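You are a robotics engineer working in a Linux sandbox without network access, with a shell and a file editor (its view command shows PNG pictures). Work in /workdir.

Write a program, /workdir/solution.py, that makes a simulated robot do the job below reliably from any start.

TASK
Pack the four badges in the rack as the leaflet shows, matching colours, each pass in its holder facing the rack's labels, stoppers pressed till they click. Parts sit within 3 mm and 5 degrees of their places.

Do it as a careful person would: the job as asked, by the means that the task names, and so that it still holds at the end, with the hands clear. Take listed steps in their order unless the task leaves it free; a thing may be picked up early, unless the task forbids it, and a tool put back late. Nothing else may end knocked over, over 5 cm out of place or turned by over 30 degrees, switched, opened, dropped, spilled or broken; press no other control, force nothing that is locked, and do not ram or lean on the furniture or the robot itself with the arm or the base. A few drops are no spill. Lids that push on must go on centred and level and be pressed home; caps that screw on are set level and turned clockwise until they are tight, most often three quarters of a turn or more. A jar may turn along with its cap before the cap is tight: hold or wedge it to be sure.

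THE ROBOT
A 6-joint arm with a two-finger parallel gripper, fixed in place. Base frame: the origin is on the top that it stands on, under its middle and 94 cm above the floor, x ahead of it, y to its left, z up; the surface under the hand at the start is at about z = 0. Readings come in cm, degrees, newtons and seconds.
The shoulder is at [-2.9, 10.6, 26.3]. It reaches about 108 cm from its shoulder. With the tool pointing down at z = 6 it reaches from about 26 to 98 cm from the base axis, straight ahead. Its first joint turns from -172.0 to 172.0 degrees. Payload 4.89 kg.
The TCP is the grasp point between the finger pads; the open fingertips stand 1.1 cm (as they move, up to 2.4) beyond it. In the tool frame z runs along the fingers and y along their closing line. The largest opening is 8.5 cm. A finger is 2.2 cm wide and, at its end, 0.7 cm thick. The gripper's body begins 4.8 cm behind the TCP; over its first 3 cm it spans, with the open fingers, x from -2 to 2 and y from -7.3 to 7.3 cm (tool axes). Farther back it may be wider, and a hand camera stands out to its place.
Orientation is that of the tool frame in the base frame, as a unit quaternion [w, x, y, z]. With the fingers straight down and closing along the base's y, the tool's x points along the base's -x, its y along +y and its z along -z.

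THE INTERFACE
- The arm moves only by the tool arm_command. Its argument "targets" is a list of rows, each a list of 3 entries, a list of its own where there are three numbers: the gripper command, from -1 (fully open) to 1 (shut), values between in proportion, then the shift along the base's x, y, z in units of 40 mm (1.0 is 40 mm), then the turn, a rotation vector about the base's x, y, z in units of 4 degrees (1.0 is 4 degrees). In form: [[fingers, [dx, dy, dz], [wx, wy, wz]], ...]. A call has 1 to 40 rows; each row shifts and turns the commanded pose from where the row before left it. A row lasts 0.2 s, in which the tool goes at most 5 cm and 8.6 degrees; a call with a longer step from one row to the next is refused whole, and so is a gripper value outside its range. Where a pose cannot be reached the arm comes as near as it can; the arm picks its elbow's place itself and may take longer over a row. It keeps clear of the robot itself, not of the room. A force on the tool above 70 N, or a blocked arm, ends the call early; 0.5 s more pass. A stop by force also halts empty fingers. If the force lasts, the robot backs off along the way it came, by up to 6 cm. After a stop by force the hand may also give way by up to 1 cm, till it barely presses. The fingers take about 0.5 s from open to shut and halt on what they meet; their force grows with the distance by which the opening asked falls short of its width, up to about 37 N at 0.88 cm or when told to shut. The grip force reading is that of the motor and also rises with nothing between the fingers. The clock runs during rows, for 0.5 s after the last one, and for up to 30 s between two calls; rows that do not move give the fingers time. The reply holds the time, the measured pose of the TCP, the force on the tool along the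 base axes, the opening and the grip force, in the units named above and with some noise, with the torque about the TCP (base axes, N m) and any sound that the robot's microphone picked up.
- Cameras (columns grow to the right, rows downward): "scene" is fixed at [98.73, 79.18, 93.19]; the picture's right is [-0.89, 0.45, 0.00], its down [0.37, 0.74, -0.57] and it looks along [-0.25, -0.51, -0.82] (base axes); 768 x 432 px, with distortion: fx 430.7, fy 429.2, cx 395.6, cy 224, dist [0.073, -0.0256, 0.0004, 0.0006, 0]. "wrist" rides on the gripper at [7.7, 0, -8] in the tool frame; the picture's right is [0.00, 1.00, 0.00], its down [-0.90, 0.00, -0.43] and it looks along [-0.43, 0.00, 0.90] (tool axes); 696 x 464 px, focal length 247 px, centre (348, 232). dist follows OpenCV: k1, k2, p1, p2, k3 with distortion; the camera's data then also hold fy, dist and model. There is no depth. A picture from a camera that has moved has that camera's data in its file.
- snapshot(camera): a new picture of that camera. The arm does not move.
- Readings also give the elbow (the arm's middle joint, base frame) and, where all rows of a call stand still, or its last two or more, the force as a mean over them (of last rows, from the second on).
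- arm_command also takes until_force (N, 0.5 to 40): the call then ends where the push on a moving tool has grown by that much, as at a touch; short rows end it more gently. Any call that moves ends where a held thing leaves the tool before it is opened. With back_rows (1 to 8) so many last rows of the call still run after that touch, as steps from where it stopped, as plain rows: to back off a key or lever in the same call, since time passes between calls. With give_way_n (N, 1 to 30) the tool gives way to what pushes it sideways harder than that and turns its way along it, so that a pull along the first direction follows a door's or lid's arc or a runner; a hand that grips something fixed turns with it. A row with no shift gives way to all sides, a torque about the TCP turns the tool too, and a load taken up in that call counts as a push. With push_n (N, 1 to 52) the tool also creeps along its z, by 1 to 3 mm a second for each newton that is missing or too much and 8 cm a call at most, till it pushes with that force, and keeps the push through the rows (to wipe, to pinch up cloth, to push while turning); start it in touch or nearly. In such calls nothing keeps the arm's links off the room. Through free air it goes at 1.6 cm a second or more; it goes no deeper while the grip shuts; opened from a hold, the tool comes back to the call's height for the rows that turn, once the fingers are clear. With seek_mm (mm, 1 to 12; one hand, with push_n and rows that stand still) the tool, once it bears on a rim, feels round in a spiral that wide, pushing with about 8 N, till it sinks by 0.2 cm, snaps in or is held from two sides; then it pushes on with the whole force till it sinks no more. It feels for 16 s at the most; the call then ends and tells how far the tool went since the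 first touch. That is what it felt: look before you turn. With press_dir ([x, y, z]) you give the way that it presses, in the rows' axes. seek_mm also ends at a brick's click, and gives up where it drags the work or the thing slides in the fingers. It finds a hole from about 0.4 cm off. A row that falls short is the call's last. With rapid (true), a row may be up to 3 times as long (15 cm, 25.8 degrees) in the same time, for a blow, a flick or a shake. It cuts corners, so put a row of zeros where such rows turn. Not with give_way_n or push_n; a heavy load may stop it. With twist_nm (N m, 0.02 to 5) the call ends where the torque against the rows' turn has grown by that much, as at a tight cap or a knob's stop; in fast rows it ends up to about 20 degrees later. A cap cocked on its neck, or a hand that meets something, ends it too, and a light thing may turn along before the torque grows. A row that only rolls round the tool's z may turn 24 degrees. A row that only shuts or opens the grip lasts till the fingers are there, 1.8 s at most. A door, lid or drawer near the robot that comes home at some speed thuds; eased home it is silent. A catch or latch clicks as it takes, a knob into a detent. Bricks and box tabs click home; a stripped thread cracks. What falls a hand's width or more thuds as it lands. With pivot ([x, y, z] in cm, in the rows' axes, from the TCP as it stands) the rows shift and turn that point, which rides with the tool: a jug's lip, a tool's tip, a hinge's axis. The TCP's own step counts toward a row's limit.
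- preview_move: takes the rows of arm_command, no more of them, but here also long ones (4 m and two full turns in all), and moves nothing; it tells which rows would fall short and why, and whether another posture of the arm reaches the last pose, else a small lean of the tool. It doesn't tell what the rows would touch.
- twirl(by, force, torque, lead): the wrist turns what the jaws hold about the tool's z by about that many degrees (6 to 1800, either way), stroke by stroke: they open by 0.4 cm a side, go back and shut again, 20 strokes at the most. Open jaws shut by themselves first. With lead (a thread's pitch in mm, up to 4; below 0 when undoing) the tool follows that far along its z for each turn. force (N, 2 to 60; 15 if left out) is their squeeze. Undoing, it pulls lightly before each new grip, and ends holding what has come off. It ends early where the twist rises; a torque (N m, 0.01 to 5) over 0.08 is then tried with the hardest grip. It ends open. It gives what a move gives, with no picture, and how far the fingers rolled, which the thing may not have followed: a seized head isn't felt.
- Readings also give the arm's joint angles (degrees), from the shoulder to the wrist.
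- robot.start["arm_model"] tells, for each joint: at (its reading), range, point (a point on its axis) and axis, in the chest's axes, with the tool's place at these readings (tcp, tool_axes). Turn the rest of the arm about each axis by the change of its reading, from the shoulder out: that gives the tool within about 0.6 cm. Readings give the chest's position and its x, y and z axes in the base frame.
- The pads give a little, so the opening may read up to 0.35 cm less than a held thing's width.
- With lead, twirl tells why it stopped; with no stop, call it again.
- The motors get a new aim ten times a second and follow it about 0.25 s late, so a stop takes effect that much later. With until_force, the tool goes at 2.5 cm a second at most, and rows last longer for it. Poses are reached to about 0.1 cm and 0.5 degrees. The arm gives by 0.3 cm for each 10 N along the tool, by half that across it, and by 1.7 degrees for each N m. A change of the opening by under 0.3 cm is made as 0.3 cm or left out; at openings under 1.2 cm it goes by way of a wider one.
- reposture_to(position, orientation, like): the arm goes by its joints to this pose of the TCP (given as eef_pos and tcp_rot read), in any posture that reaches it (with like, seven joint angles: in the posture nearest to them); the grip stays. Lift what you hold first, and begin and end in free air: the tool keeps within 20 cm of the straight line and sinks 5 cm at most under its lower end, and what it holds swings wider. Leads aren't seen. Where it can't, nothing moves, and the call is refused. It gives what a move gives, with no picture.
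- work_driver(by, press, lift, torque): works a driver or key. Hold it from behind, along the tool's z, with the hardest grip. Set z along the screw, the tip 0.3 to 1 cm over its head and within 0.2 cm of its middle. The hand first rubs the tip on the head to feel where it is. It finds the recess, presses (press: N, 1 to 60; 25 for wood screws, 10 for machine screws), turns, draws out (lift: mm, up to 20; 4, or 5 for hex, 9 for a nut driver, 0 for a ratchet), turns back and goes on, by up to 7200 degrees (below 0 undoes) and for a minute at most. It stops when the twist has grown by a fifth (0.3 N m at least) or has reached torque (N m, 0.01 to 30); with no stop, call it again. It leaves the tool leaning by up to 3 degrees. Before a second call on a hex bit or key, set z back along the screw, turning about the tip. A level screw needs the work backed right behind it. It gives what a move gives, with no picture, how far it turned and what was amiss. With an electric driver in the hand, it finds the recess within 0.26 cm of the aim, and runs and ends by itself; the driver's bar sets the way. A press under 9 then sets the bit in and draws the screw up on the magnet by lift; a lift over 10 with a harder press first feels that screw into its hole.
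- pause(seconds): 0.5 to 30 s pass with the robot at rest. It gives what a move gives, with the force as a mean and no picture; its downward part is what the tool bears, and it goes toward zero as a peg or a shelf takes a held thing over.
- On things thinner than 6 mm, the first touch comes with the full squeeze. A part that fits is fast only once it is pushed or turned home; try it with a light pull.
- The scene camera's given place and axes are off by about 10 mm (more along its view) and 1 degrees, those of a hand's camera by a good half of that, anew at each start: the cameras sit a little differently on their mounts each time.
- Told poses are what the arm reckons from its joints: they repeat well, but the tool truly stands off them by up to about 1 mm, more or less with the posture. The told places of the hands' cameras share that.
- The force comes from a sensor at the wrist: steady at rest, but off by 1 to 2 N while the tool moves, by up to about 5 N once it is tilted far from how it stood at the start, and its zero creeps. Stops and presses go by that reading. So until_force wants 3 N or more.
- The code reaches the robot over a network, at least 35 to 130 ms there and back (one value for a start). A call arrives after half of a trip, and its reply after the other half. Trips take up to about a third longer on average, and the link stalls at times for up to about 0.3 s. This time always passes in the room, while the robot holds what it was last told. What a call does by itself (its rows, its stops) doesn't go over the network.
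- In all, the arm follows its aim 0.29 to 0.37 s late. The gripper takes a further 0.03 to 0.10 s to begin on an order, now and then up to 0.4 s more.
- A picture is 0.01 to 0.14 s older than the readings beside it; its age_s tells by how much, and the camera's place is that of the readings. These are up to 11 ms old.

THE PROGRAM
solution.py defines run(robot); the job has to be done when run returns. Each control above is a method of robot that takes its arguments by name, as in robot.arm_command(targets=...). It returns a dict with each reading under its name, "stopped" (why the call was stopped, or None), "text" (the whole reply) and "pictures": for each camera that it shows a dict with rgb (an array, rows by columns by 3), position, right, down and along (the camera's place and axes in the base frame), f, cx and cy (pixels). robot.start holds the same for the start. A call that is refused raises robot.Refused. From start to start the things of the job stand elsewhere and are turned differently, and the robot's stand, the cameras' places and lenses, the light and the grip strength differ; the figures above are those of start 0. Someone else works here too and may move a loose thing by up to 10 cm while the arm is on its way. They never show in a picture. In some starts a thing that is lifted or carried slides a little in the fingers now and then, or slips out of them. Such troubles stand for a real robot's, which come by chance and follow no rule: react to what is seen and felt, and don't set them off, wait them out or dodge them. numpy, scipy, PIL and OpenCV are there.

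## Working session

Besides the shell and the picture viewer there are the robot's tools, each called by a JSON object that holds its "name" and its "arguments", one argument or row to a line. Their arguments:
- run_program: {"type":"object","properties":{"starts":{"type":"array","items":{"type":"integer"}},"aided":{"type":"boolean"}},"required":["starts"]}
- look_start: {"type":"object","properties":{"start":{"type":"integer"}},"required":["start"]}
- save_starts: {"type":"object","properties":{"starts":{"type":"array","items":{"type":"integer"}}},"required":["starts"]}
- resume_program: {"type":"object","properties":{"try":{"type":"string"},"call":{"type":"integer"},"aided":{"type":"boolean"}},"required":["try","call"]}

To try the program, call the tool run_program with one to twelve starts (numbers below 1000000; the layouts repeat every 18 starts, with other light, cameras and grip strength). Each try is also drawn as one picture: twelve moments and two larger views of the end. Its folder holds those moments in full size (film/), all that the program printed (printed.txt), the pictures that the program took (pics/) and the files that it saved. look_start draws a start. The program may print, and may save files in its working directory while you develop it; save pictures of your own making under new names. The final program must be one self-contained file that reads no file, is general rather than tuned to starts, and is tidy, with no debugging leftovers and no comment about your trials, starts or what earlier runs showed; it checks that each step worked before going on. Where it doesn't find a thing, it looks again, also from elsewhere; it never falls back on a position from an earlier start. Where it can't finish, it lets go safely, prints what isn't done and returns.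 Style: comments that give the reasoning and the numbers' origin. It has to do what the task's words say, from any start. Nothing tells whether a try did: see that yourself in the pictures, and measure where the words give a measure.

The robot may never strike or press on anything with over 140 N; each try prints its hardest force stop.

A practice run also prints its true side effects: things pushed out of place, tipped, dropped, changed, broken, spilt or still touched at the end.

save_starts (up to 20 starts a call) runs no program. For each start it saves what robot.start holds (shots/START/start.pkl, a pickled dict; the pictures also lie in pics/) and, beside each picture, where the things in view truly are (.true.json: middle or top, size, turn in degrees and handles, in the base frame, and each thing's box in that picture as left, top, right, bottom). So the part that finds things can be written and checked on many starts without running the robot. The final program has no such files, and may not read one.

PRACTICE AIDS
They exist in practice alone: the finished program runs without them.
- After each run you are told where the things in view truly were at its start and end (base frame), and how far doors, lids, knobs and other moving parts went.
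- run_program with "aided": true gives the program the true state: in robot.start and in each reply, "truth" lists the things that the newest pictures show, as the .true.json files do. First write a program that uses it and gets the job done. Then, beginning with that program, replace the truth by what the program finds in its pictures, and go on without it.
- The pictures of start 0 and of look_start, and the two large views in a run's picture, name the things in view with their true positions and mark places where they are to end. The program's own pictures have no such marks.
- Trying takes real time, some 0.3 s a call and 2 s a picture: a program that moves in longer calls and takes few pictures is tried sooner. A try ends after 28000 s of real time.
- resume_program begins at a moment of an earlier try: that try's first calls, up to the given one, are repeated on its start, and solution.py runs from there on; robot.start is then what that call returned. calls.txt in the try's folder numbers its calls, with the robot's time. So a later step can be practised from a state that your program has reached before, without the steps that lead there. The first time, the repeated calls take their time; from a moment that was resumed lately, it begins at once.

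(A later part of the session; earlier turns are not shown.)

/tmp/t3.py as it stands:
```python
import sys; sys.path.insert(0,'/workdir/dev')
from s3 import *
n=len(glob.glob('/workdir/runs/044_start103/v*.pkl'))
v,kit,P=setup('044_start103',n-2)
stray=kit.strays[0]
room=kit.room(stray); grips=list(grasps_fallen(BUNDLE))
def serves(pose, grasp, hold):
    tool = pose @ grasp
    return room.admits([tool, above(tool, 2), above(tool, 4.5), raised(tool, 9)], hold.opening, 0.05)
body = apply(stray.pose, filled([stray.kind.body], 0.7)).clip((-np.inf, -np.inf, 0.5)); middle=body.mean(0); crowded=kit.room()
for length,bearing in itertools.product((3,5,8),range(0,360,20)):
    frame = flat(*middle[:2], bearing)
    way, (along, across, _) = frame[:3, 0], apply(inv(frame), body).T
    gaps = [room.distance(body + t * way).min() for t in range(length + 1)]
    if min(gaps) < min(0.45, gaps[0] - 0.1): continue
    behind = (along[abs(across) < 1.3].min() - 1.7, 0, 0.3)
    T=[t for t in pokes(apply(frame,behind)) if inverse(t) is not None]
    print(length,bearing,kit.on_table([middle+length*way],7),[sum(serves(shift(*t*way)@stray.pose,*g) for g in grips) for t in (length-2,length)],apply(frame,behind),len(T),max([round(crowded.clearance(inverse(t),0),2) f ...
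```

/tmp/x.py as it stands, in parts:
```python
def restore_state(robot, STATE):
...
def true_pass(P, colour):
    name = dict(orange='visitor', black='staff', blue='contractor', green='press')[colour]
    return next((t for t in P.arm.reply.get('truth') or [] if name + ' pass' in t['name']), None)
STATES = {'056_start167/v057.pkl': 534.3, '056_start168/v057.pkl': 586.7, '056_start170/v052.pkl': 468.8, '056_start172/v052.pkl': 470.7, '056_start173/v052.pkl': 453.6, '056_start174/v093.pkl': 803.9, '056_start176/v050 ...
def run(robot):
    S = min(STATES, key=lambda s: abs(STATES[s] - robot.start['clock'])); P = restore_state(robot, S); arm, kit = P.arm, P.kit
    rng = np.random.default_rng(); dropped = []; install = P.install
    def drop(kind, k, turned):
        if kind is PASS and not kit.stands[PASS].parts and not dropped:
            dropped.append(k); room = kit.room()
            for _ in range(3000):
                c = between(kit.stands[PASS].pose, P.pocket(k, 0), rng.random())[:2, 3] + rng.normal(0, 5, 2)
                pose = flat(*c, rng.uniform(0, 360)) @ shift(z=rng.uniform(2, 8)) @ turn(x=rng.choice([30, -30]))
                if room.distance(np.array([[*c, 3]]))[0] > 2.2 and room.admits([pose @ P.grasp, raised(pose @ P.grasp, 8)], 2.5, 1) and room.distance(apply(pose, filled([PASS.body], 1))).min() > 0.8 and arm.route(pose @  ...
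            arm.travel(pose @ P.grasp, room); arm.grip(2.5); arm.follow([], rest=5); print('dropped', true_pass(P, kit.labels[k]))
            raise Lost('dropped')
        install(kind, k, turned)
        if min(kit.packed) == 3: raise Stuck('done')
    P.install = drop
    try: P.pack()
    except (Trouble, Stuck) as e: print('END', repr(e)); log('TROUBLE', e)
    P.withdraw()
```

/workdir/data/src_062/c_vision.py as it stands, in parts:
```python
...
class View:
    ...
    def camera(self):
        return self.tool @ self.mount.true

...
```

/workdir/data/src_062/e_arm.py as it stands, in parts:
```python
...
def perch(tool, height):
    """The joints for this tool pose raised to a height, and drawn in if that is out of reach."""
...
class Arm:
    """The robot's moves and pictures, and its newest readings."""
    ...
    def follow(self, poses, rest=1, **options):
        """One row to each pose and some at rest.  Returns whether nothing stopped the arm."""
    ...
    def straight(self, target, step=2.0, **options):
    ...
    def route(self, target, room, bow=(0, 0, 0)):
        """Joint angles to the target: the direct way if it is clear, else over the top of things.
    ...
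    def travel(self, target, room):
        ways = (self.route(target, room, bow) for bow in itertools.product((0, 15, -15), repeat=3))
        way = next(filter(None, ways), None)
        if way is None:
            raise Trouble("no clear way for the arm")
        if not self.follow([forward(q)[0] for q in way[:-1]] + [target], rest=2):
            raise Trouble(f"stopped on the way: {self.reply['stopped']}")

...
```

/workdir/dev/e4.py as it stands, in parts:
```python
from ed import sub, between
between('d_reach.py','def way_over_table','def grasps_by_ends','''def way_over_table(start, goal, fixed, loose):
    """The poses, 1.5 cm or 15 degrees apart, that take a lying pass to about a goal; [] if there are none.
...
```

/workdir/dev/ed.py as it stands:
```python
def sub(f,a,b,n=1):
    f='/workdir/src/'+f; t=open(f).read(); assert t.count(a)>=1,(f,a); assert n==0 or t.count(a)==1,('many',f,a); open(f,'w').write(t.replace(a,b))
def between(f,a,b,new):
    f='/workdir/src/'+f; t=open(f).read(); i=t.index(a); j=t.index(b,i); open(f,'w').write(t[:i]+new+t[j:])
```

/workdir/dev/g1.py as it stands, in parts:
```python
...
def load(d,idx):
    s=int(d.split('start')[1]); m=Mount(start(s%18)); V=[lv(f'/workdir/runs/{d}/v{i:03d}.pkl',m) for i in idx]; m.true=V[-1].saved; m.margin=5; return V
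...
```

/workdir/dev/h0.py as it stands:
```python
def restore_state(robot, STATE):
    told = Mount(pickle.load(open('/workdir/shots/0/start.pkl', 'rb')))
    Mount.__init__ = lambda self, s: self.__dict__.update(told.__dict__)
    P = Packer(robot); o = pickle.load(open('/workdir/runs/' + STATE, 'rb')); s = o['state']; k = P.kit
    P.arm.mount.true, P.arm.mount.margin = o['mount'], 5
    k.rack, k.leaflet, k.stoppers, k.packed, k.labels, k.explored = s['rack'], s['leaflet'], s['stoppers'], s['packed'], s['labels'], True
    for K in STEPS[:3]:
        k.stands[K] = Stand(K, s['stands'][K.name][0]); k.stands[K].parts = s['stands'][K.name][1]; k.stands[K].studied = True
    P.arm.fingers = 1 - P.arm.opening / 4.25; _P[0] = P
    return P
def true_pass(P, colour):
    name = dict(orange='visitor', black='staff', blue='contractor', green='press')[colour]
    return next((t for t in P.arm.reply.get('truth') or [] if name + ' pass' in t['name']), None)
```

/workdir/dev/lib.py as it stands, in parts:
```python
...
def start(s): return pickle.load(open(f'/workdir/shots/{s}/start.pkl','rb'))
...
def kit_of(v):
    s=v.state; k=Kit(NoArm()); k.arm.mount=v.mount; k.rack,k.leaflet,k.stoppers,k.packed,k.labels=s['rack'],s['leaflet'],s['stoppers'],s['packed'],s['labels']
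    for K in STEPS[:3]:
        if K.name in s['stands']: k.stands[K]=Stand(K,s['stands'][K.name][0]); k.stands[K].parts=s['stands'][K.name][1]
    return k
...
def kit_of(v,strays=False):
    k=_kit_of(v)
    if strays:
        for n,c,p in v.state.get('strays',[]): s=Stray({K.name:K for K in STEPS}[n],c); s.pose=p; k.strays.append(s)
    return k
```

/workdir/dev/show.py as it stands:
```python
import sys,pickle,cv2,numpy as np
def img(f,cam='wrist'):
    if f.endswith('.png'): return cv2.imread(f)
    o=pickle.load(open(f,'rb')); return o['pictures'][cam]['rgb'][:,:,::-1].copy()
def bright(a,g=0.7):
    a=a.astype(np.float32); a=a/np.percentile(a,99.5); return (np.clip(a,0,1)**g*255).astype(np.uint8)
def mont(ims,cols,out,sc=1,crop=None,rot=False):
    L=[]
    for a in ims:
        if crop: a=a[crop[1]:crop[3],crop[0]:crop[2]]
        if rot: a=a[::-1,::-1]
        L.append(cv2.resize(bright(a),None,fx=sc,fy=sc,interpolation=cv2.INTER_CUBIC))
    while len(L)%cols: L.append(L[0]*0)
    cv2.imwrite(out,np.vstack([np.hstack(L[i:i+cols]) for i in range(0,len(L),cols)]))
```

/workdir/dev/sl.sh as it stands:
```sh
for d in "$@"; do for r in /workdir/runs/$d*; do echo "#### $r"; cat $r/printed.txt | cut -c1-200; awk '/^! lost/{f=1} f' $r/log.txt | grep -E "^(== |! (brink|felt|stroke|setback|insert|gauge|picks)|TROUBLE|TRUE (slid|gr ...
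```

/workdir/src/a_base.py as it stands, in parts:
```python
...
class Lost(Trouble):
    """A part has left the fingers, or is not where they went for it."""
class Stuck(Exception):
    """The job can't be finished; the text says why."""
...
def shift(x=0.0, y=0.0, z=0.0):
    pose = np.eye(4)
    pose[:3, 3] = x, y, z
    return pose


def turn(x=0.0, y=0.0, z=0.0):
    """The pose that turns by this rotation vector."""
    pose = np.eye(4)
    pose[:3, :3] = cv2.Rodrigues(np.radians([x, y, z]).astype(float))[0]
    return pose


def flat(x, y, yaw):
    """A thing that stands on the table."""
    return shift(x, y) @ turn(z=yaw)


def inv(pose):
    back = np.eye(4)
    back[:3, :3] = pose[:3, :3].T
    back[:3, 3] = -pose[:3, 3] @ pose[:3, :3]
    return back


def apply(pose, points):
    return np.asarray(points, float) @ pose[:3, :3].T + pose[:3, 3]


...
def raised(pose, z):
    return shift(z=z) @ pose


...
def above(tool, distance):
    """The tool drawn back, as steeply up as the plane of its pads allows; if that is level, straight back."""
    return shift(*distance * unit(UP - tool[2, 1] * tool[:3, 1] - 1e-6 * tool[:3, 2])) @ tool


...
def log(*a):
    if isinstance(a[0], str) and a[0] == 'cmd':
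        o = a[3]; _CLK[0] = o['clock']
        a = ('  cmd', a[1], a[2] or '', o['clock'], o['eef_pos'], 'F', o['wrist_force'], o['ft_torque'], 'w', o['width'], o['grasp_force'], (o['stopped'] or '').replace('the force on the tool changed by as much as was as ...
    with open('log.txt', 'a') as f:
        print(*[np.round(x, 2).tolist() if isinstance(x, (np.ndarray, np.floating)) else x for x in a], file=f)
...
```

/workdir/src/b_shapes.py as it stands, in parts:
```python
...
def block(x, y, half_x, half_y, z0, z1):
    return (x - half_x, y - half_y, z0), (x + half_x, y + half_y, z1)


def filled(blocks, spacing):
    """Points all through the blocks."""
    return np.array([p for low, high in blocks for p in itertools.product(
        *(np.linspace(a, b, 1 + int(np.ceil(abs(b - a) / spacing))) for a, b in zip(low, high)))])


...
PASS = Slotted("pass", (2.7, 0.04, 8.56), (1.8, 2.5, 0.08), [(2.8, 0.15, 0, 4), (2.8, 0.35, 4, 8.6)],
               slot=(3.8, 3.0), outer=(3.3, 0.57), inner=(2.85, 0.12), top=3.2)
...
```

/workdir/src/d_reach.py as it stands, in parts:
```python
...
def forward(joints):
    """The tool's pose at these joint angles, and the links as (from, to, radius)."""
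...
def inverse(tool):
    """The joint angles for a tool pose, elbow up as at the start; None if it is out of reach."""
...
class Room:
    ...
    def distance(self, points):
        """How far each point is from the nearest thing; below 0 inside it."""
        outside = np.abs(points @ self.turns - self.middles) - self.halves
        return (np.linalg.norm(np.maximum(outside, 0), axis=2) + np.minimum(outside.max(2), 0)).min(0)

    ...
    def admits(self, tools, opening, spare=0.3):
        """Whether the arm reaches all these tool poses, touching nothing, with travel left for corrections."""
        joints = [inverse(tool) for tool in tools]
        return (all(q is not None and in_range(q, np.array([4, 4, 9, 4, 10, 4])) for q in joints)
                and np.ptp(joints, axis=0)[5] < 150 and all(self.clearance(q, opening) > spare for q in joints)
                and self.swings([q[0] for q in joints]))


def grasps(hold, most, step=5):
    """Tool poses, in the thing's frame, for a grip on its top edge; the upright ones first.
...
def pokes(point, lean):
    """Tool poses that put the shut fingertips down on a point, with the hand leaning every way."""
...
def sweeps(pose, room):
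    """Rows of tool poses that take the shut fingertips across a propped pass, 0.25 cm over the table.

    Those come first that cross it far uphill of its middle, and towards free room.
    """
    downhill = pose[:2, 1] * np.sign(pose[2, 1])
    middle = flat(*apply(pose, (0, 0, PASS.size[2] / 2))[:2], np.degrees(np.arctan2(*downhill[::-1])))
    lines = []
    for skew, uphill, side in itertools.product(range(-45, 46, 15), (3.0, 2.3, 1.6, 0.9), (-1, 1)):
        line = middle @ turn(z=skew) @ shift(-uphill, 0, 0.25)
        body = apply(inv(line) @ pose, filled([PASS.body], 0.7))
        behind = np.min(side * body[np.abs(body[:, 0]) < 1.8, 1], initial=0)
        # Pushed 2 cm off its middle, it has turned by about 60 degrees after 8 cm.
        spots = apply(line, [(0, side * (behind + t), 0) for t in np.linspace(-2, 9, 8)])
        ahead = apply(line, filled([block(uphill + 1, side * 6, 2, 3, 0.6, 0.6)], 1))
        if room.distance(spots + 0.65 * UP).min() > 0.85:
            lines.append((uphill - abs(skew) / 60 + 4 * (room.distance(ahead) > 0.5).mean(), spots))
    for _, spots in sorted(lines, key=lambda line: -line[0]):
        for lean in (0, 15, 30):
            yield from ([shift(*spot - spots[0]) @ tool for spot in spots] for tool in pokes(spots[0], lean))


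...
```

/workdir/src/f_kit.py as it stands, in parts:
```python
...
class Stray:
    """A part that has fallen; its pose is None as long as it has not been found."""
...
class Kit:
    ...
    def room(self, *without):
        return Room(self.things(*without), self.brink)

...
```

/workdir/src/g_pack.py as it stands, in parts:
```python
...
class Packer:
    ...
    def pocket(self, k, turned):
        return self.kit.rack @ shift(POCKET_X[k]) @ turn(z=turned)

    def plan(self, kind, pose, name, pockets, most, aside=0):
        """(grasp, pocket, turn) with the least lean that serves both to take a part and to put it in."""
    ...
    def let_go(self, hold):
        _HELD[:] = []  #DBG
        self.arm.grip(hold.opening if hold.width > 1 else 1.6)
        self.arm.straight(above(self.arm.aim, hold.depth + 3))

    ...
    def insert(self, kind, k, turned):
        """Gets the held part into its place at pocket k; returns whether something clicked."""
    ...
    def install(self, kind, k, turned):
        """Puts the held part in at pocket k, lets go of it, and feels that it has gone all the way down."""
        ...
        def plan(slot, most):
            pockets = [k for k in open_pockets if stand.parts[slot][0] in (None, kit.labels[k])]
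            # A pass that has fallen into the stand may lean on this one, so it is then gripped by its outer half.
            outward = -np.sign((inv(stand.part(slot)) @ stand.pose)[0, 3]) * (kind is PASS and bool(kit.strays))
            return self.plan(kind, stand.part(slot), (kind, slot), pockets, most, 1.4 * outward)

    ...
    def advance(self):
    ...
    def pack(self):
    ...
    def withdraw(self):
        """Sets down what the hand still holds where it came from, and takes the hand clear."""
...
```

View /workdir/v/a.png

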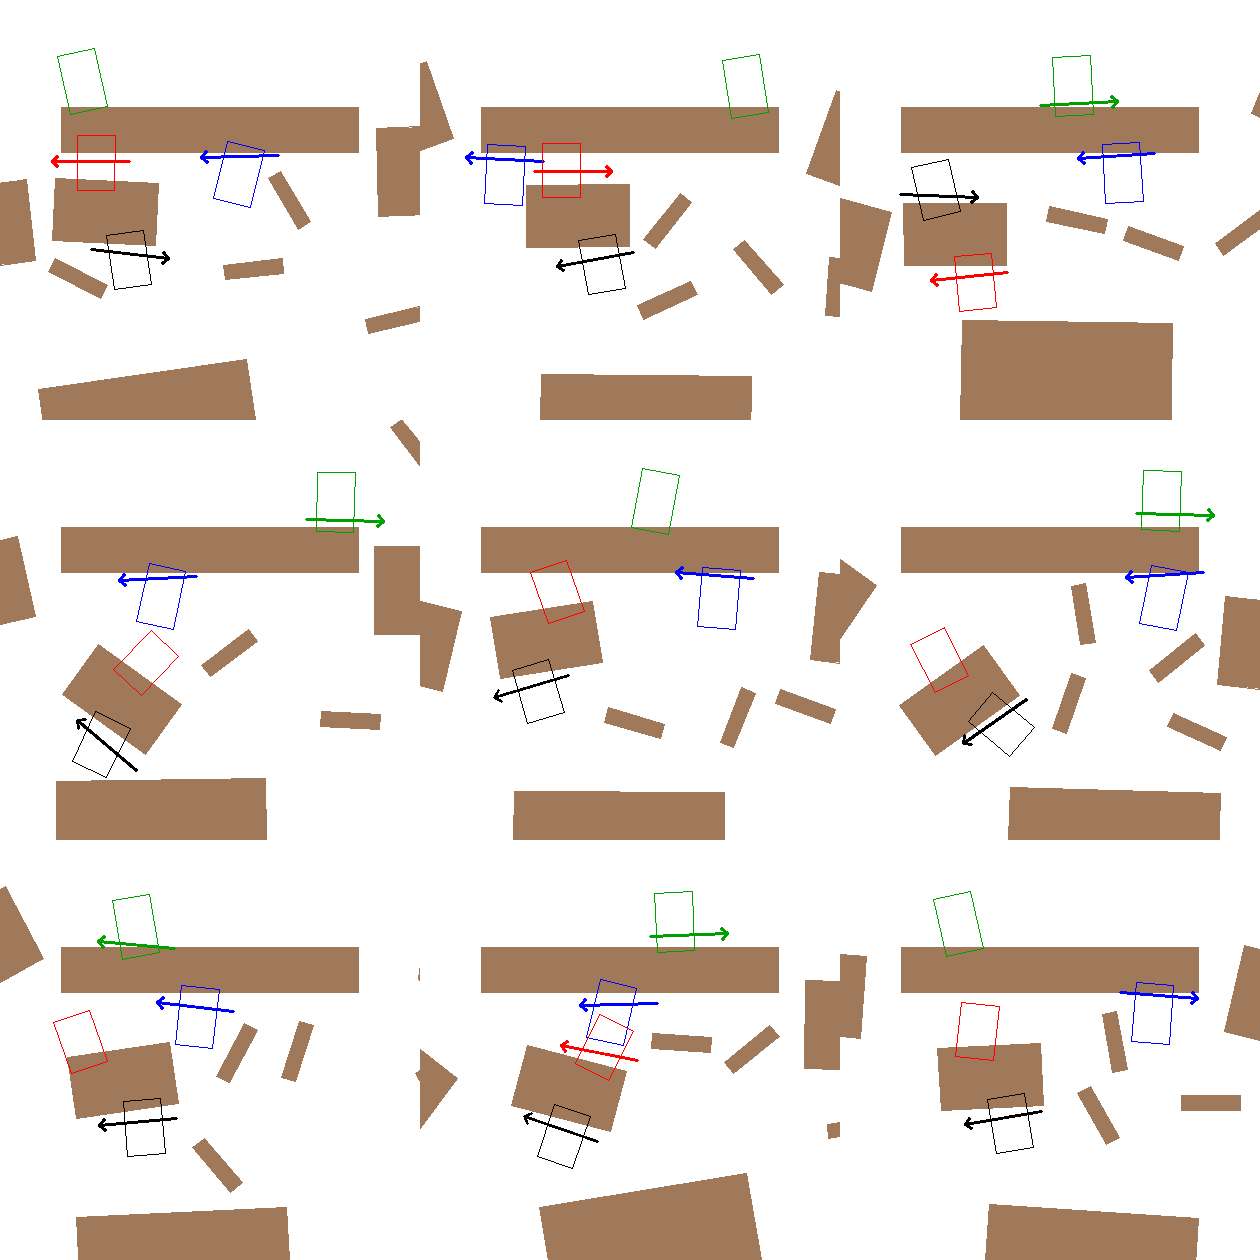

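```bash
cd /workdir/dev; python - <<'E'
from ed import *
sub('d_reach.py','''    for _, spots in sorted(lines, key=lambda line: -line[0]):
        for lean in (0, 15, 30):
            yield from ([shift(*spot - spots[0]) @ tool for spot in spots] for tool in pokes(spots[0], lean))
''','''    for lean, (_, spots) in itertools.product((0, 15, 30), sorted(lines, key=lambda line: -line[0])):
        yield from ([shift(*spot - spots[0]) @ tool for spot in spots] for tool in pokes(spots[0], lean))
''')
E
python t9.py
python - <<'E'
t=open('/workdir/dev/x12.py').read()
i=t.index('def run(robot)')
t=t[:i]+'''MODE, FACE = 'rack', -1
def run(robot):
    S = min(STATES, key=lambda s: abs(STATES[s] - robot.start['clock'])); P = restore_state(robot, S); arm, kit = P.arm, P.kit
    rng = np.random.default_rng(); dropped = []; install, advance = P.install, P.advance
    def drop(kind, k, turned):
        if kind is PASS and not kit.stands[PASS].parts and not dropped:
            dropped.append(k); room = kit.room()
            for _ in range(3000):
                if MODE == 'free': edge = flat(*between(kit.stands[PASS].pose, P.pocket(k, 0), rng.random())[:2, 3] + rng.normal(0, 6, 2), rng.uniform(0, 360)); L = -1
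                elif MODE == 'rack': edge = kit.rack @ shift(rng.uniform(-18, 18), 0) @ turn(z=rng.choice([0, 180])) @ shift(y=-3.2); L = 7.9
                else: edge = kit.stands[PASS].pose @ turn(z=rng.choice([0, 180])) @ shift(rng.uniform(-5, 5), -3.57); L = 7.2
                base = edge @ turn(z=rng.uniform(-10, 10)) @ shift(y=-L)
                pose = base @ shift(z=0.35) @ turn(x=-25) @ turn(z=180 * (FACE > 0))
                if (room.distance(apply(base, filled([block(0, 2.5, 3.5, 3.5, 1, 1)], 1))).min() > 0.9 and room.admits([pose @ P.grasp, above(pose @ P.grasp, 5), raised(pose @ P.grasp, 8)], 2.5, 0.5) and arm.route(raised(pose @ P.grasp, 8), room)): break
            arm.travel(raised(pose @ P.grasp, 8), room); arm.straight(pose @ P.grasp); P.let_go(PASS.hold); arm.follow([], rest=5)
            raise Lost('dropped')
        install(kind, k, turned)
        if min(kit.packed) == 3: raise Stuck('done')
    def counted():
        if dropped:
            dropped.append(0); print('step', round(arm.reply['clock']), [(s.pose is not None and s.pose[2, :3].round(2).tolist()) for s in kit.strays], true_pass(P, kit.labels[dropped[0]]))
            if len(dropped) > 9: raise Stuck('enough')
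        advance()
    P.install, P.advance = drop, counted
    try: P.pack()
    except (Trouble, Stuck) as e: print('END', repr(e)); log('TROUBLE', e)
    P.withdraw()
'''
open('/workdir/dev/x13.py','w').write(t)
E
cd ..; cat dev/h0.py dev/x13.py > /tmp/x.py; python build.py dbg /tmp/x.py
```

```text
0 [(30, 3.1), (False, 6.3), (15, 0.5), (0, 0.1)]
2 [(30, 7.1), (False, 4.0), (15, 1.0), (0, 0.3)]
4 [(30, 5.7), (30, 6.6), (0, 0.1), (0, 0.1)]
6 [(15, 5.0), (15, 6.9), (False, 0.0), (15, 0.5)]
8 [(15, 8.9), (False, 13.3), (False, 0.1), (0, 0.2)]
10 [(15, 8.7), (15, 4.0), (False, 0.0), (0, 0.1)]
12 [(30, 7.2), (30, 3.4), (False, 0.0), (0, 0.1)]
14 [(30, 6.5), (15, 3.4), (0, 0.1), (0, 0.2)]
16 [(30, 3.3), (False, 6.3), (False, 0.1), (0, 0.2)]
```

{"name": "resume_program", "arguments": {
  "try": "057_start182",
  "call": 216,
  "aided": true
}}

```text
start 182: the program ran to its end; ended at 1627 s after 408 calls; force stops 0; side effects: none; picture: runs/068_start182/film.png
truly, at the start (base frame, cm): clear badge sleeve middle [103.5, 6.9, 6.8], turned 115.0 degrees; orange lanyard bundle middle [52.4, 59.2, 6.2], turned 155.0 degrees; visitor pass middle [59.7, 40.2, 5.3], turned 136.0 degrees; clear badge sleeve middle [99.0, 16.5, 6.8], turned 115.0 degrees; black lanyard bundle middle [56.0, 66.7, 6.2], turned 155.0 degrees; staff pass middle [55.5, 35.9, 5.3], turned 136.0 degrees; clear badge sleeve middle [96.7, 3.7, 6.8], turned 115.0 degrees; blue lanyard bundle middle [43.7, 63.3, 6.2], turned 155.0 degrees; contractor pass middle [65.1, 34.9, 5.3], turned 136.0 degrees; clear badge sleeve middle [92.2, 13.3, 6.8], turned 115.0 degrees; green lanyard bundle middle [47.3, 70.9, 6.2], turned 155.0 degrees; press pass middle [61.1, 30.8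, 5.3], turned 136.0 degrees; sleeve stopper middle [73.4, 12.1, 0.9], turned -94.0 degrees; sleeve stopper middle [79.2, 2.3, 0.9], turned 41.0 degrees; sleeve stopper middle [68.9, 25.9, 0.9], turned -173.0 degrees; sleeve stopper middle [60.9, 17.9, 0.9], turned -20.0 degrees
truly, at the end (base frame, cm): clear badge sleeve middle [63.2, 50.0, 7.0], turned 135.0 degrees; orange lanyard bundle middle [85.4, 27.9, 6.7], turned 135.0 degrees; visitor pass middle [85.4, 28.0, 6.2], turned 135.0 degrees; clear badge sleeve middle [70.6, 42.7, 7.0], turned 135.0 degrees; black lanyard bundle middle [78.0, 35.4, 6.7], turned 135.0 degrees; staff pass middle [78.1, 35.3, 6.2], turned 135.0 degrees; clear badge sleeve middle [78.0, 35.4, 7.0], turned 135.0 degrees; blue lanyard bundle middle [70.6, 42.6, 6.7], turned 135.0 degrees; contractor pass middle [11.3, 58.2, 0.0], turned 45.0 degrees; clear badge sleeve middle [85.3, 28.0, 7.0], turned 135.0 degrees; green lanyard bundle middle [63.3, 50.0, 6.7], turned 135.0 degrees; press pass middle [63.3, 50.1, 6.2], turned 135.0 degrees; sleeve stopper middle [73.4, 12.1, 0.9], turned -94.0 degrees; sleeve stopper middle [79.2, 2.3, 0.9], turned 41.0 degrees; sleeve stopper middle [68.9, 25.9, 0.9], turned -173.0 degrees; sleeve stopper middle [60.9, 17.9, 0.9], turned -20.0 degrees
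Setback: dropped
step 782 [[0.01, -0.99, 0.14]] {'name': 'contractor pass', 'centre': [86.1, 37.6, 0.7], 'size': [5.4, 0.1, 8.6], 'yaw': -43.0, 'tilt': 82, 'foot_top_z': [0.0, 1.3]}
step 871 [[-0.0, -1.0, 0.01]] {'name': 'contractor pass', 'centre': [85.7, 38.3, 0.0], 'size': [5.4, 0.1, 8.6], 'yaw': -45.0, 'tilt': 90, 'foot_top_z': [0.0, 0.1]}
step 1174 [[0.0, -1.0, 0.0]] {'name': 'contractor pass', 'centre': [11.3, 58.3, 0.0], 'size': [5.4, 0.1, 8.6], 'yaw': 45.0, 'tilt': 90, 'foot_top_z': [0.0, 0.1]}
Setback: the arm fell short of its aim
step 1232 [[0.0, -1.0, 0.0]] {'name': 'contractor pass', 'centre': [11.3, 58.3, 0.0], 'size': [5.4, 0.1, 8.6], 'yaw': 45.0, 'tilt': 90, 'foot_top_z': [0.0, 0.1]}
Setback: the arm fell short of its aim
step 1300 [[0.0, -1.0, 0.0]] {'name': 'contractor pass', 'centre': [11.3, 58.3, 0.0], 'size': [5.4, 0.1, 8.6], 'yaw': 45.0, 'tilt': 90, 'foot_top_z': [0.0, 0.1]}
Setback: the arm fell short of its aim
step 1370 [[-0.0, -1.0, 0.0]] {'name': 'contractor pass', 'centre': [11.3, 58.3, 0.0], 'size': [5.4, 0.1, 8.6], 'yaw': 45.0, 'tilt': 90, 'foot_top_z': [0.0, 0.1]}
step 1481 [[-0.05, 1.0, -0.05]] {'name': 'contractor pass', 'centre': [29.2, 50.3, 0.0], 'size': [5.4, 0.1, 8.6], 'yaw': 90.0, 'tilt': 90, 'foot_top_z': [0.0, 0.1]}
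step 1559 [[0.02, 1.0, -0.02]] {'name': 'contractor pass', 'centre': [29.2, 50.3, 0.0], 'size': [5.4, 0.1, 8.6], 'yaw': 90.0, 'tilt': 90, 'foot_top_z': [0.0, 0.1]}
step 1624 [[-0.0, 1.0, -0.0]] {'name': 'contractor pass', 'centre': [11.3, 58.2, 0.0], 'size': [5.4, 0.1, 8.6], 'yaw': 45.0, 'tilt': 90, 'foot_top_z': [0.0, 0.1]}
END Stuck('enough')
```

```bash
cd /workdir; bash dev/sl.sh 068 | tail -n +8
```

```text
Setback: the arm fell short of its aim
step 1300 [[0.0, -1.0, 0.0]] {'name': 'contractor pass', 'centre': [11.3, 58.3, 0.0], 'size': [5.4, 0.1, 8.6], 'yaw': 45.0, 'tilt': 90, 'foot_top_z': [0.0, 0.1]}
Setback: the arm fell short of its aim
step 1370 [[-0.0, -1.0, 0.0]] {'name': 'contractor pass', 'centre': [11.3, 58.3, 0.0], 'size': [5.4, 0.1, 8.6], 'yaw': 45.0, 'tilt': 90, 'foot_top_z': [0.0, 0.1]}
step 1481 [[-0.05, 1.0, -0.05]] {'name': 'contractor pass', 'centre': [29.2, 50.3, 0.0], 'size': [5.4, 0.1, 8.6], 'yaw': 90.0, 'tilt': 90, 'foot_top_z': [0.0, 0.1]}
step 1559 [[0.02, 1.0, -0.02]] {'name': 'contractor pass', 'centre': [29.2, 50.3, 0.0], 'size': [5.4, 0.1, 8.6], 'yaw': 90.0, 'tilt': 90, 'foot_top_z': [0.0, 0.1]}
step 1624 [[-0.0, 1.0, -0.0]] {'name': 'contractor pass', 'centre': [11.3, 58.2, 0.0], 'size': [5.4, 0.1, 8.6], 'yaw': 45.0, 'tilt': 90, 'foot_top_z': [0.0, 0.1]}
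END Stuck('enough')
! setback dropped
== sweep [88.78, 32.64, 2.9] [81.44, 40.84, 2.9] lean 15.0
! brink [9.96, 59.54, 44.86]
! felt brink True -0.04 [9.2, 60.27, 1.63]
== stroke 8 0 lean 0.0
! stroke [78.43, 47.79, -45.08] [1.16, 0.1, 1.08] 1.0
TRUE slid  off [-0.13, 0.2, -0.04] yaw 180.0 tilt 90 [0.0, 0.1]
== stroke 8 6 lean 0.0
! stroke [76.12, 52.24, 16.44] [0.29, -0.79, -11.52] 0.63
TRUE slid  off [-0.0, 0.2, 0.14] yaw -179.9 tilt 90 [0.0, 0.1]
== stroke 8 6 lean 0.0
! stroke [66.7, 62.63, 4.81] [0.95, -1.64, -2.94] 1.0
TRUE slid  off [0.02, 0.2, 0.13] yaw -179.9 tilt 90 [0.0, 0.1]
== stroke 8 6 lean 0.0
! stroke [63.01, 68.35, 46.52] [0.71, -1.47, -12.07] 1.0
TRUE slid  off [-0.0, 0.2, -0.06] yaw 179.6 tilt 90 [0.0, 0.1]
== stroke 8 6 lean 0.0
! stroke [55.88, 72.74, 64.42] [0.24, -1.75, -4.84] 1.0
TRUE slid  off [0.02, 0.2, -0.04] yaw -179.6 tilt 90 [0.0, 0.1]
== stroke 8 6 lean 0.0
! stroke [47.32, 78.24, 59.59] [0.17, -1.79, 2.06] 1.0
TRUE slid  off [-0.01, 0.2, 0.05] yaw -179.7 tilt 90 [0.0, 0.1]
== stroke 8 6 lean 0.0
! stroke [37.0, 77.2, 47.03] [0.65, -1.35, 19.37] 1.0
TRUE slid  off [0.03, 0.2, 0.04] yaw 179.6 tilt 90 [0.0, 0.1]
== stroke 8 6 lean 0.0
! stroke [32.25, 66.45, 66.59] [0.99, -0.25, -0.52] 1.0
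TRUE slid  off [0.04, 0.2, -0.01] yaw 179.9 tilt 90 [0.0, 0.1]
== stroke 8 6 lean 0.0
! stroke [19.84, 60.05, 66.17] [1.05, -1.32, -1.99] 1.0
TRUE slid  off [0.03, 0.2, -0.02] yaw 179.8 tilt 90 [0.0, 0.1]
== stroke 8 6 lean 0.0
! stroke [12.16, 57.37, 46.41] [0.73, -1.02, 1.07] 1.0
TRUE slid  off [0.0, 0.2, -0.0] yaw 179.5 tilt 90 [0.0, 0.1]
== stroke 3 6 lean 0.0
! stroke [11.17, 58.49, 44.82] [-0.04, -0.2, 0.13] 1.0
TRUE slid  off [-0.0, 0.2, -0.03] yaw -179.9 tilt 90 [0.0, 0.1]
== turn over 0 [29.14, 50.32, 90.0]
! setback the arm fell short of its aim
== turn over 0 [29.14, 50.32, 90.0]
! setback the arm fell short of its aim
== turn over 0 [29.14, 50.32, 90.0]
! setback the arm fell short of its aim
== turn over 0 [29.14, 50.32, 90.0]
TRUE gripped  off [0.01, -0.09, 0.01] yaw -179.8 tilt 90 [0.0, 0.1]
! picks 0
== sweep [36.06, 47.22, 2.64] [28.64, 55.34, 2.64] lean 0.0
! picks 0
== stroke 8 6 lean 0.0
! stroke [20.35, 55.07, 58.57] [0.34, -1.75, 4.65] 0.98
TRUE slid  off [0.04, -0.2, -0.01] yaw -0.2 tilt 90 [0.0, 0.1]
== stroke 8 6 lean 0.0
! stroke [11.99, 57.28, 46.16] [0.49, -1.22, 1.21] 0.93
TRUE slid  off [0.08, -0.2, -0.05] yaw -0.4 tilt 90 [0.0, 0.1]
== stroke 3 6 lean 0.0
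! stroke [11.13, 58.46, 45.28] [-0.02, -0.24, 0.24] 0.96
TRUE slid  off [0.04, -0.2, -0.06] yaw -0.5 tilt 90 [0.0, 0.1]
TROUBLE enough
```

```bash
cd /workdir; awk '/^== turn over/{c++; n=0} c>=1 && n++<(c==4?34:9)' runs/068*/log.txt | cut -c1-230
```

```text
== turn over 0 [29.14, 50.32, 90.0]
  cmd 2  1176.2 [11.0, 58.39, 9.51] F [1.0, 1.0, -0.1] [-0.15, 0.15, 0.02] w 2.49 0.0  
      lag [-0.11, -0.07, -0.26] [0.0, 0.0, 0.0]
  cmd 27  1180.8 [3.38, 63.5, 21.9] F [-1.9, -1.7, -0.3] [-0.06, -0.04, 0.4] w 2.49 0.0  
      lag [0.28, -0.38, 21.7] [1.04, 1.44, -1.45]
! lost [3.38, 63.5, 21.9] [('contractor p', [11.3, 58.3, 0.0], 90)]
  cmd 2  1181.9 [3.4, 63.49, 21.96] F [-1.5, -1.8, -0.9] [-0.1, -0.08, 0.38] w 2.49 0.0  
      lag [0.02, -0.01, -0.04] [-0.11, 0.03, -0.11]
  cmd 21  1187.0 [12.56, 75.92, 27.84] F [1.1, 1.4, 0.2] [-0.2, 0.14, 0.02] w 2.49 0.1  
== turn over 0 [29.14, 50.32, 90.0]
  cmd 2  1244.8 [21.21, 56.85, 17.25] F [1.4, 1.9, -0.1] [-0.3, 0.21, 0.11] w 2.49 0.0  
      lag [-0.02, -0.01, -0.01] [-0.07, 0.03, 0.06]
  cmd 38  1251.8 [7.91, 65.33, 21.74] F [-1.5, -1.4, -0.4] [-0.08, -0.04, 0.34] w 2.49 0.0  
      lag [1.11, -0.87, 21.67] [7.5, -1.41, -4.57]
! lost [7.91, 65.33, 21.74] [('contractor p', [11.3, 58.3, 0.0], 90)]
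  cmd 2  1252.9 [7.93, 65.35, 21.85] F [-1.4, -1.0, -0.1] [-0.07, -0.02, 0.28] w 2.49 0.2  
      lag [0.02, 0.02, -0.15] [0.0, 0.0, 0.0]
  cmd 46  1262.2 [19.55, 62.14, 26.01] F [0.9, 0.6, -0.1] [-0.1, 0.1, -0.03] w 2.49 0.0  
== turn over 0 [29.14, 50.32, 90.0]
  cmd 2  1313.2 [21.18, 56.81, 17.13] F [1.2, 1.4, -0.5] [-0.19, 0.18, 0.07] w 2.49 0.0  
      lag [-0.05, -0.02, -0.01] [-0.15, -0.06, 0.04]
  cmd 38  1320.2 [8.5, 65.34, 21.74] F [-1.8, -1.2, -0.1] [-0.07, -0.01, 0.36] w 2.49 0.1  
      lag [1.17, -0.91, 21.68] [7.85, -1.65, -4.74]
! lost [8.5, 65.34, 21.74] [('contractor p', [11.3, 58.3, 0.0], 90)]
  cmd 2  1321.3 [8.53, 65.34, 21.93] F [-1.9, -0.8, -0.2] [-0.06, -0.04, 0.29] w 2.49 0.0  
      lag [0.03, 0.0, -0.07] [0.0, 0.0, 0.0]
  cmd 46  1330.5 [19.96, 62.1, 26.03] F [1.2, 1.5, 0.2] [-0.22, 0.15, 0.0] w 2.49 0.0  
== turn over 0 [29.14, 50.32, 90.0]
  cmd 2  1384.9 [21.18, 56.81, 17.11] F [1.2, 1.5, -0.3] [-0.24, 0.19, 0.08] w 2.49 0.0  
      lag [-0.04, -0.01, -0.01] [-0.11, -0.1, 0.17]
  cmd 37  1393.3 [2.88, 62.92, 0.07] F [-1.7, -1.3, 0.3] [-0.04, 0.08, 0.34] w 2.49 0.0  
      lag [0.02, -0.01, 0.02] [0.05, -0.42, -0.12]
look 86 hover [2.84, 62.95, 0.1]
  cmd 2  1394.5 [3.32, 62.75, 0.08] F [-1.9, -1.4, 0.1] [-0.06, 0.03, 0.39] w 2.49 0.0  
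      lag [-0.01, -0.03, 0.03] [-0.21, 0.08, -0.04]
  cmd 16 {'until_force': 5} 1398.4 [7.47, 61.61, -0.01] F [-1.9, -1.1, -0.5] [-0.13, 0.0, 0.33] w 2.49 0.0  
      lag [0.01, 0.05, -0.05] [-0.24, 0.16, 0.03]
  cmd 2  1399.9 [7.46, 61.61, 0.02] F [-1.2, -0.9, 0.4] [-0.1, 0.0, 0.27] w 0.09 36.8  
      lag [-0.0, 0.03, -0.0] [-0.09, -0.04, 0.02]
look 87 gripped pass [7.42, 61.6, 0.01]
TRUE gripped contractor pass off [0.01, -0.09, 0.01] yaw -179.8 tilt 90 [0.0, 0.1]
  cmd 9  1402.6 [7.48, 61.59, 10.62] F [-1.7, -0.8, -1.0] [-0.14, -0.06, 0.27] w 0.09 36.7  
      lag [0.02, 0.0, 0.04] [-0.06, 0.15, 0.05]
! put back
  cmd 40  1411.4 [32.06, 49.93, 14.04] F [2.9, 0.4, -2.6] [-0.03, 0.54, 0.14] w 0.09 37.1  
      lag [0.04, -0.01, 0.04] [0.09, 0.08, -0.2]
  cmd 30 {'until_force': 4} 1417.9 [32.0, 49.92, 6.0] F [2.9, 0.2, -1.3] [-0.05, 0.5, 0.11] w 0.09 36.5 stopped in row 30: touch 
  cmd 2  1419.2 [32.0, 49.92, 5.99] F [2.9, 0.3, -1.5] [-0.06, 0.46, 0.13] w 1.59 0.1  
      lag [-0.02, -0.02, -0.01] [0.02, 0.15, -0.15]
  cmd 4  1420.7 [35.68, 49.9, 9.12] F [2.9, -0.1, -2.0] [-0.02, 0.52, 0.07] w 1.59 0.2  
      lag [-0.01, -0.03, 0.04] [0.08, 0.03, -0.14]
! lost [35.68, 49.9, 9.12] [('contractor p', [28.1, 50.3, 2.8], 130)]
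  cmd 6  1422.6 [35.65, 49.89, 17.05] F [3.3, 0.7, -2.1] [-0.09, 0.55, 0.15] w 1.59 0.0  
      lag [-0.04, -0.03, -0.04] [0.06, 0.02, -0.1]
  cmd 10  1425.4 [46.95, 47.03, 27.88] F [1.1, 1.7, 0.2] [-0.28, 0.16, -0.03] w 1.59 0.0  
      lag [0.0, 0.04, -0.02] [0.01, 0.17, -0.29]
look 88 track pass [46.96, 47.01, 27.91]
  cmd 43  1434.7 [30.53, 60.05, 27.89] F [2.1, 1.3, -0.2] [-0.21, 0.3, -0.01] w 1.59 0.0  
  cmd 43  1436.0 [30.07, 60.33, 27.86] F [1.9, 1.1, -0.3] [-0.16, 0.27, 0.0] w 1.59 0.1  
      lag [0.02, -0.01, -0.03] [-0.08, -0.25, -0.15]
look 89 track pass [30.08, 60.3, 27.9]
```

```bash
cd /workdir/dev; grep -n "^look" ../runs/068*/log.txt | sed -n '50,56p;62,68p' | tr '\n' ' '; cat > ta.py <<'E'
from t3 import *
import lib; lib.log=lambda *a:None
for idx in (52,63):
  v,=load('068_start182',[idx]); k=kit_of(v); k.brink=flat(9.96,59.54,44.86)@shift(y=-.04); s=Stray(PASS,'blue'); k.strays=[s]
  own=shift(z=0.2)@turn(x=-90)@shift(z=-4.28); s.pose=flat(11.3,58.3,45)@own
  tool=v.camera@inv(v.mount.true if hasattr(v,'mount') else None); print(v.tag,tool[:3,3])
  A=Arm.__new__(Arm); q=Rotation.from_matrix(tool[:3,:3]).as_quat(); A.reply={'tcp_rot':[q[3],*q[:3]],'eef_pos':tool[:3,3],'joint angles':np.insert(inverse(tool),2,0),'width':2.5}; A.load=()
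  P=Packer.__new__(Packer); P.kit=k; P.arm=A
  g=P.plan(PASS,s.pose,s,[2],55)[0]; T=above(s.pose@g,4.8); way=A.route(T,k.room())
  for q in way: print(q.round(0),forward(q)[0][:3,3].round(1))
E
python ta.py | tail -75
```

```text
507:look 49 brink [32.14, 66.29, 9.49] 522:look 50 brink [19.71, 59.85, 9.55] 537:look 51 brink [12.03, 57.41, 9.69] 552:look 52 brink [10.98, 58.41, 9.54] 565:look 53 track pass [12.52, 75.86, 27.88] 568:look 54 track pass [-2.77, 77.6, 27.87] 571:look 55 track pass [-11.93, 65.3, 27.87] 592:look 61 track pass [3.5, 61.57, 17.31] 595:look 62 track pass [21.17, 56.83, 17.27] 601:look 63 setback [21.16, 56.83, 17.27] 614:look 64 track pass [20.52, 62.34, 27.8] 617:look 65 track pass [16.82, 74.73, 27.89] 620:look 66 track pass [4.3, 77.71, 27.86] 623:look 67 track pass [-4.59, 68.32, 27.91] brink [11.01 58.4   9.51]
[ 72.  27. 107. 134.  90.  27.] [11.  58.5 12.6]
[ 72.  24. 106. 130.  90.  27.] [11.  58.4 15.8]
[ 72.  21. 104. 126.  90.  27.] [11.  58.5 18.8]
[ 72.  19. 103. 121.  90.  27.] [11.  58.4 22. ]
[ 74.  22.  98. 114.  94.  31.] [10.7 58.4 21. ]
[ 75.  26.  93. 107.  97.  36.] [10.4 58.3 20.2]
[ 77.  29.  88.  99. 101.  40.] [10.1 58.1 19.7]
[ 79.  33.  84.  92. 104.  44.] [ 9.8 58.  19.3]
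[ 81.  36.  79.  85. 108.  48.] [ 9.4 57.9 19.2]
[ 82.  40.  74.  78. 111.  52.] [ 9.1 57.9 19.2]
[ 84.  43.  69.  70. 114.  56.] [ 8.7 58.  19.4]
[ 86.  47.  65.  63. 118.  61.] [ 8.3 58.2 19.7]
[ 87.  50.  60.  56. 121.  65.] [ 7.8 58.6 20.1]
[ 89.  53.  55.  48. 125.  69.] [ 7.3 59.1 20.6]
[ 91.  57.  50.  41. 128.  73.] [ 6.7 59.8 21. ]
[ 93.  60.  46.  34. 132.  77.] [ 6.  60.6 21.4]
[ 94.  64.  41.  27. 135.  82.] [ 5.2 61.6 21.7]
[ 96.  67.  36.  19. 139.  86.] [ 4.2 62.7 21.9]
[ 98.  71.  31.  12. 142.  90.] [ 3.1 63.9 22. ]
[ 98.  73.  32.  15. 142.  90.] [ 3.1 63.9 18.4]
[ 98.  76.  32.  18. 142.  90.] [ 3.1 63.9 14.7]
[ 98.  79.  31.  20. 142.  90.] [ 3.1 63.9 11.1]
[ 98.  82.  30.  22. 142.  90.] [ 3.1 63.9  7.5]
[ 98.  86.  26.  23. 142.  90.] [ 3.1 64.   3.8]
[ 98.  91.  23.  23. 142.  90.] [ 3.1 63.9  0.2]
setback [21.19 56.84 17.25]
[ 58.  16. 119. 153.  81.  -5.] [21.2 56.9 19.6]
[ 58.  14. 118. 149.  81.  -5.] [21.2 56.8 22. ]
[ 60.  16. 115. 144.  83.  -8.] [20.9 57.3 20.9]
[ 61.  18. 112. 139.  86. -11.] [20.5 57.6 20. ]
[ 62.  20. 108. 135.  88. -14.] [20.1 57.8 19.1]
[ 64.  22. 105. 130.  90. -17.] [19.6 58.  18.3]
[ 65.  24. 102. 125.  92. -20.] [19.1 58.1 17.6]
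[ 67.  26.  99. 120.  94. -23.] [18.5 58.2 17. ]
[ 68.  28.  96. 115.  96. -27.] [18.  58.2 16.6]
[ 69.  30.  93. 110.  99. -30.] [17.4 58.2 16.2]
[ 71.  32.  90. 105. 101. -33.] [16.8 58.2 15.9]
[ 72.  34.  87. 100. 103. -36.] [16.2 58.1 15.8]
[ 74.  36.  84.  95. 105. -39.] [15.6 58.1 15.7]
[ 75.  38.  81.  90. 107. -42.] [15.  58.  15.7]
[ 77.  40.  78.  86. 110. -45.] [14.5 58.  15.9]
[ 78.  42.  75.  81. 112. -48.] [13.9 58.1 16.1]
[ 79.  44.  71.  76. 114. -51.] [13.3 58.1 16.3]
[ 81.  46.  68.  71. 116. -54.] [12.7 58.2 16.7]
[ 82.  48.  65.  66. 118. -57.] [12.1 58.4 17.1]
[ 84.  50.  62.  61. 120. -60.] [11.4 58.6 17.5]
[ 85.  52.  59.  56. 123. -63.] [10.8 58.9 18. ]
[ 86.  55.  56.  51. 125. -66.] [10.1 59.2 18.5]
[ 88.  57.  53.  46. 127. -69.] [ 9.4 59.6 19. ]
[ 89.  59.  50.  42. 129. -72.] [ 8.7 60.1 19.5]
[ 91.  61.  47.  37. 131. -75.] [ 7.9 60.6 20. ]
[ 92.  63.  44.  32. 134. -78.] [ 7.  61.2 20.5]
[ 93.  65.  41.  27. 136. -81.] [ 6.2 61.8 20.9]
[ 95.  67.  37.  22. 138. -84.] [ 5.2 62.5 21.3]
[ 96.  69.  34.  17. 140. -87.] [ 4.2 63.2 21.7]
[ 98.  71.  31.  12. 142. -90.] [ 3.1 63.9 22. ]
[ 98.  73.  32.  15. 142. -90.] [ 3.1 63.9 18.4]
[ 98.  76.  32.  18. 142. -90.] [ 3.1 63.9 14.7]
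[ 98.  79.  31.  20. 142. -90.] [ 3.1 63.9 11.1]
[ 98.  82.  30.  22. 142. -90.] [ 3.1 63.9  7.5]
[ 98.  86.  26.  23. 142. -90.] [ 3.1 64.   3.8]
[ 98.  91.  23.  23. 142. -90.] [ 3.1 63.9  0.2]
```

```bash
cd /workdir/dev; cat > ta.py <<'E'
from t3 import *
import lib; lib.log=lambda *a:None
v,=load('068_start182',[63]); k=kit_of(v); k.brink=flat(9.96,59.54,44.86)@shift(y=-.04); s=Stray(PASS,'blue'); k.strays=[s]
own=shift(z=0.2)@turn(x=-90)@shift(z=-4.28); s.pose=flat(11.3,58.3,45)@own
def fore(q):
    tool,links=forward(q); a,b,_=links[3]; line=np.linspace(a,b,40); palm=apply(tool,[(x,y,z) for x in (-2,2) for y in (-7.1,7.1) for z in (-9,-5)]); cam=apply(tool,(8.5,0,-9.5))
    return np.linalg.norm(palm[:,None]-line,axis=2).min().round(1), np.linalg.norm(cam-line,axis=1).min().round(1)
for g in grasps(PASS.hold,30):
    T=above(s.pose@g,4.8); q=inverse(T); p=perch(T,22)
    if q is not None and p is not None: print(T[:3,3].round(1),q.round(0),fore(q),'|',forward(p)[0][:3,3].round(1),p.round(0),fore(p), k.room(s).admits([T],2.5))
E
python ta.py; grep "^! tracked 10" ../runs/068*/log.txt | sed -n 3,5p; sed -n '/^== turn over/,+3p' ../runs/068*/log.txt | head -3
```

```text
[ 3.1 63.9  0.2] [ 98.  91.  23.  23. 142.  90.] (np.float64(5.7), np.float64(16.9)) | [ 3.1 63.9 22. ] [ 98.  71.  31.  12. 142.  90.] (np.float64(4.5), np.float64(14.8)) True
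[ 3.1 63.9  0.2] [ 98.  91.  23.  23. 142. -90.] (np.float64(5.7), np.float64(10.8)) | [ 3.1 63.9 22. ] [ 98.  71.  31.  12. 142. -90.] (np.float64(4.5), np.float64(10.8)) True
[ 2.8 63.4  0.2] [ 99.  86.  33.  29. 146.  90.] (np.float64(5.9), np.float64(17.2)) | [ 2.8 63.4 22. ] [ 99.  67.  40.  16. 146.  90.] (np.float64(4.7), np.float64(15.1)) True
[ 2.8 63.4  0.2] [ 99.  86.  33.  29. 146. -90.] (np.float64(5.9), np.float64(10.7)) | [ 2.8 63.4 22. ] [ 99.  67.  40.  16. 146. -90.] (np.float64(4.7), np.float64(10.7)) True
[ 2.5 62.8  0.2] [100.  82.  42.  34. 150.  90.] (np.float64(5.8), np.float64(17.2)) | [ 2.5 62.8 22. ] [100.  63.  47.  20. 150.  90.] (np.float64(4.8), np.float64(15.3)) False
[ 2.5 62.8  0.2] [100.  82.  42.  34. 150. -90.] (np.float64(5.8), np.float64(10.6)) | [ 2.5 62.8 22. ] [100.  63.  47.  20. 150. -90.] (np.float64(4.8), np.float64(10.6)) False
[ 2.2 62.3  0.2] [101.  79.  49.  38. 154.  90.] (np.float64(5.4), np.float64(17.0)) | [ 2.2 62.3 22. ] [101.  60.  54.  24. 154.  90.] (np.float64(4.8), np.float64(15.4)) False
[ 2.2 62.3  0.2] [101.  79.  49.  38. 154. -90.] (np.float64(5.4), np.float64(10.7)) | [ 2.2 62.3 22. ] [101.  60.  54.  24. 154. -90.] (np.float64(4.8), np.float64(10.7)) False
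! tracked 10 1.06 [11.3, 58.29, 0.07] z [-0.7, 0.71, 0.0] y [0.0, -0.0, 1.0]
! tracked 10 0.61 [29.19, 50.3, 0.25] z [-1.0, 0.02, -0.05] y [-0.05, -0.05, 1.0]
! tracked 10 0.58 [29.19, 50.26, 0.07] z [-1.0, 0.03, -0.02] y [-0.02, 0.02, 1.0]
== turn over 0 [29.14, 50.32, 90.0]
  cmd 2  1176.2 [11.0, 58.39, 9.51] F [1.0, 1.0, -0.1] [-0.15, 0.15, 0.02] w 2.49 0.0  
      lag [-0.11, -0.07, -0.26] [0.0, 0.0, 0.0]
```

```bash
cd /workdir/dev; sed -i 's/grasps(PASS.hold,30)/grasps(PASS.hold,55)/; s/if q is not None and p is not None: print/if q is not None and p is not None and k.room(s).admits([T],2.5,-3): print/' ta.py; python ta.py | sed 's/np.float64//g'; awk '/^== turn over/{c++} c==1' ../runs/068*/log.txt | grep "tracked\|cmd.*stopped" | cut -c1-150; grep -n "def step_between" -A5 ../src/a_base.py; sed -n '1,400p' ../runs/068*/calls.txt | awk '$2>1244 && $2<1253'
```

```text
[ 3.1 63.9  0.2] [ 98.  91.  23.  23. 142.  90.] ((5.7), (16.9)) | [ 3.1 63.9 22. ] [ 98.  71.  31.  12. 142.  90.] ((4.5), (14.8)) True
[ 3.1 63.9  0.2] [ 98.  91.  23.  23. 142. -90.] ((5.7), (10.8)) | [ 3.1 63.9 22. ] [ 98.  71.  31.  12. 142. -90.] ((4.5), (10.8)) True
[ 2.8 63.4  0.2] [ 99.  86.  33.  29. 146.  90.] ((5.9), (17.2)) | [ 2.8 63.4 22. ] [ 99.  67.  40.  16. 146.  90.] ((4.7), (15.1)) True
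[ 2.8 63.4  0.2] [ 99.  86.  33.  29. 146. -90.] ((5.9), (10.7)) | [ 2.8 63.4 22. ] [ 99.  67.  40.  16. 146. -90.] ((4.7), (10.7)) True
[ 2.5 62.8  0.2] [100.  82.  42.  34. 150.  90.] ((5.8), (17.2)) | [ 2.5 62.8 22. ] [100.  63.  47.  20. 150.  90.] ((4.8), (15.3)) False
[ 2.5 62.8  0.2] [100.  82.  42.  34. 150. -90.] ((5.8), (10.6)) | [ 2.5 62.8 22. ] [100.  63.  47.  20. 150. -90.] ((4.8), (10.6)) False
[ 2.2 62.3  0.2] [101.  79.  49.  38. 154.  90.] ((5.4), (17.0)) | [ 2.2 62.3 22. ] [101.  60.  54.  24. 154.  90.] ((4.8), (15.4)) False
[ 2.2 62.3  0.2] [101.  79.  49.  38. 154. -90.] ((5.4), (10.7)) | [ 2.2 62.3 22. ] [101.  60.  54.  24. 154. -90.] ((4.8), (10.7)) False
! tracked 6 0.96 [11.33, 58.29, 0.11] z [-0.71, 0.71, 0.01] y [-0.02, -0.01, -1.0]
TRUE tracked contractor pass off [-0.01, 0.11, 0.02] yaw -180.0 tilt 90 [0.0, 0.1]
! tracked 10 1.04 [11.31, 58.27, 0.09] z [-0.71, 0.71, 0.0] y [0.0, -0.01, 1.0]
TRUE tracked contractor pass off [-0.01, -0.09, 0.03] yaw 0.1 tilt 90 [0.0, 0.1]
! tracked 0 0 [0,0,0] z [-0.71, 0.71, 0.0]
TRUE tracked contractor pass off [-0.01, -0.09, 0.03] yaw 0.1 tilt 90 [0.0, 0.1]
68:def step_between(a, b):
69-    """The shift and the rotation vector, in base axes, that take pose a to pose b."""
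70-    return b[:3, 3] - a[:3, 3], Rotation.from_matrix(b[:3, :3] @ a[:3, :3].T).as_rotvec(degrees=True)
71-
72-
73-def gap(a, b):
```

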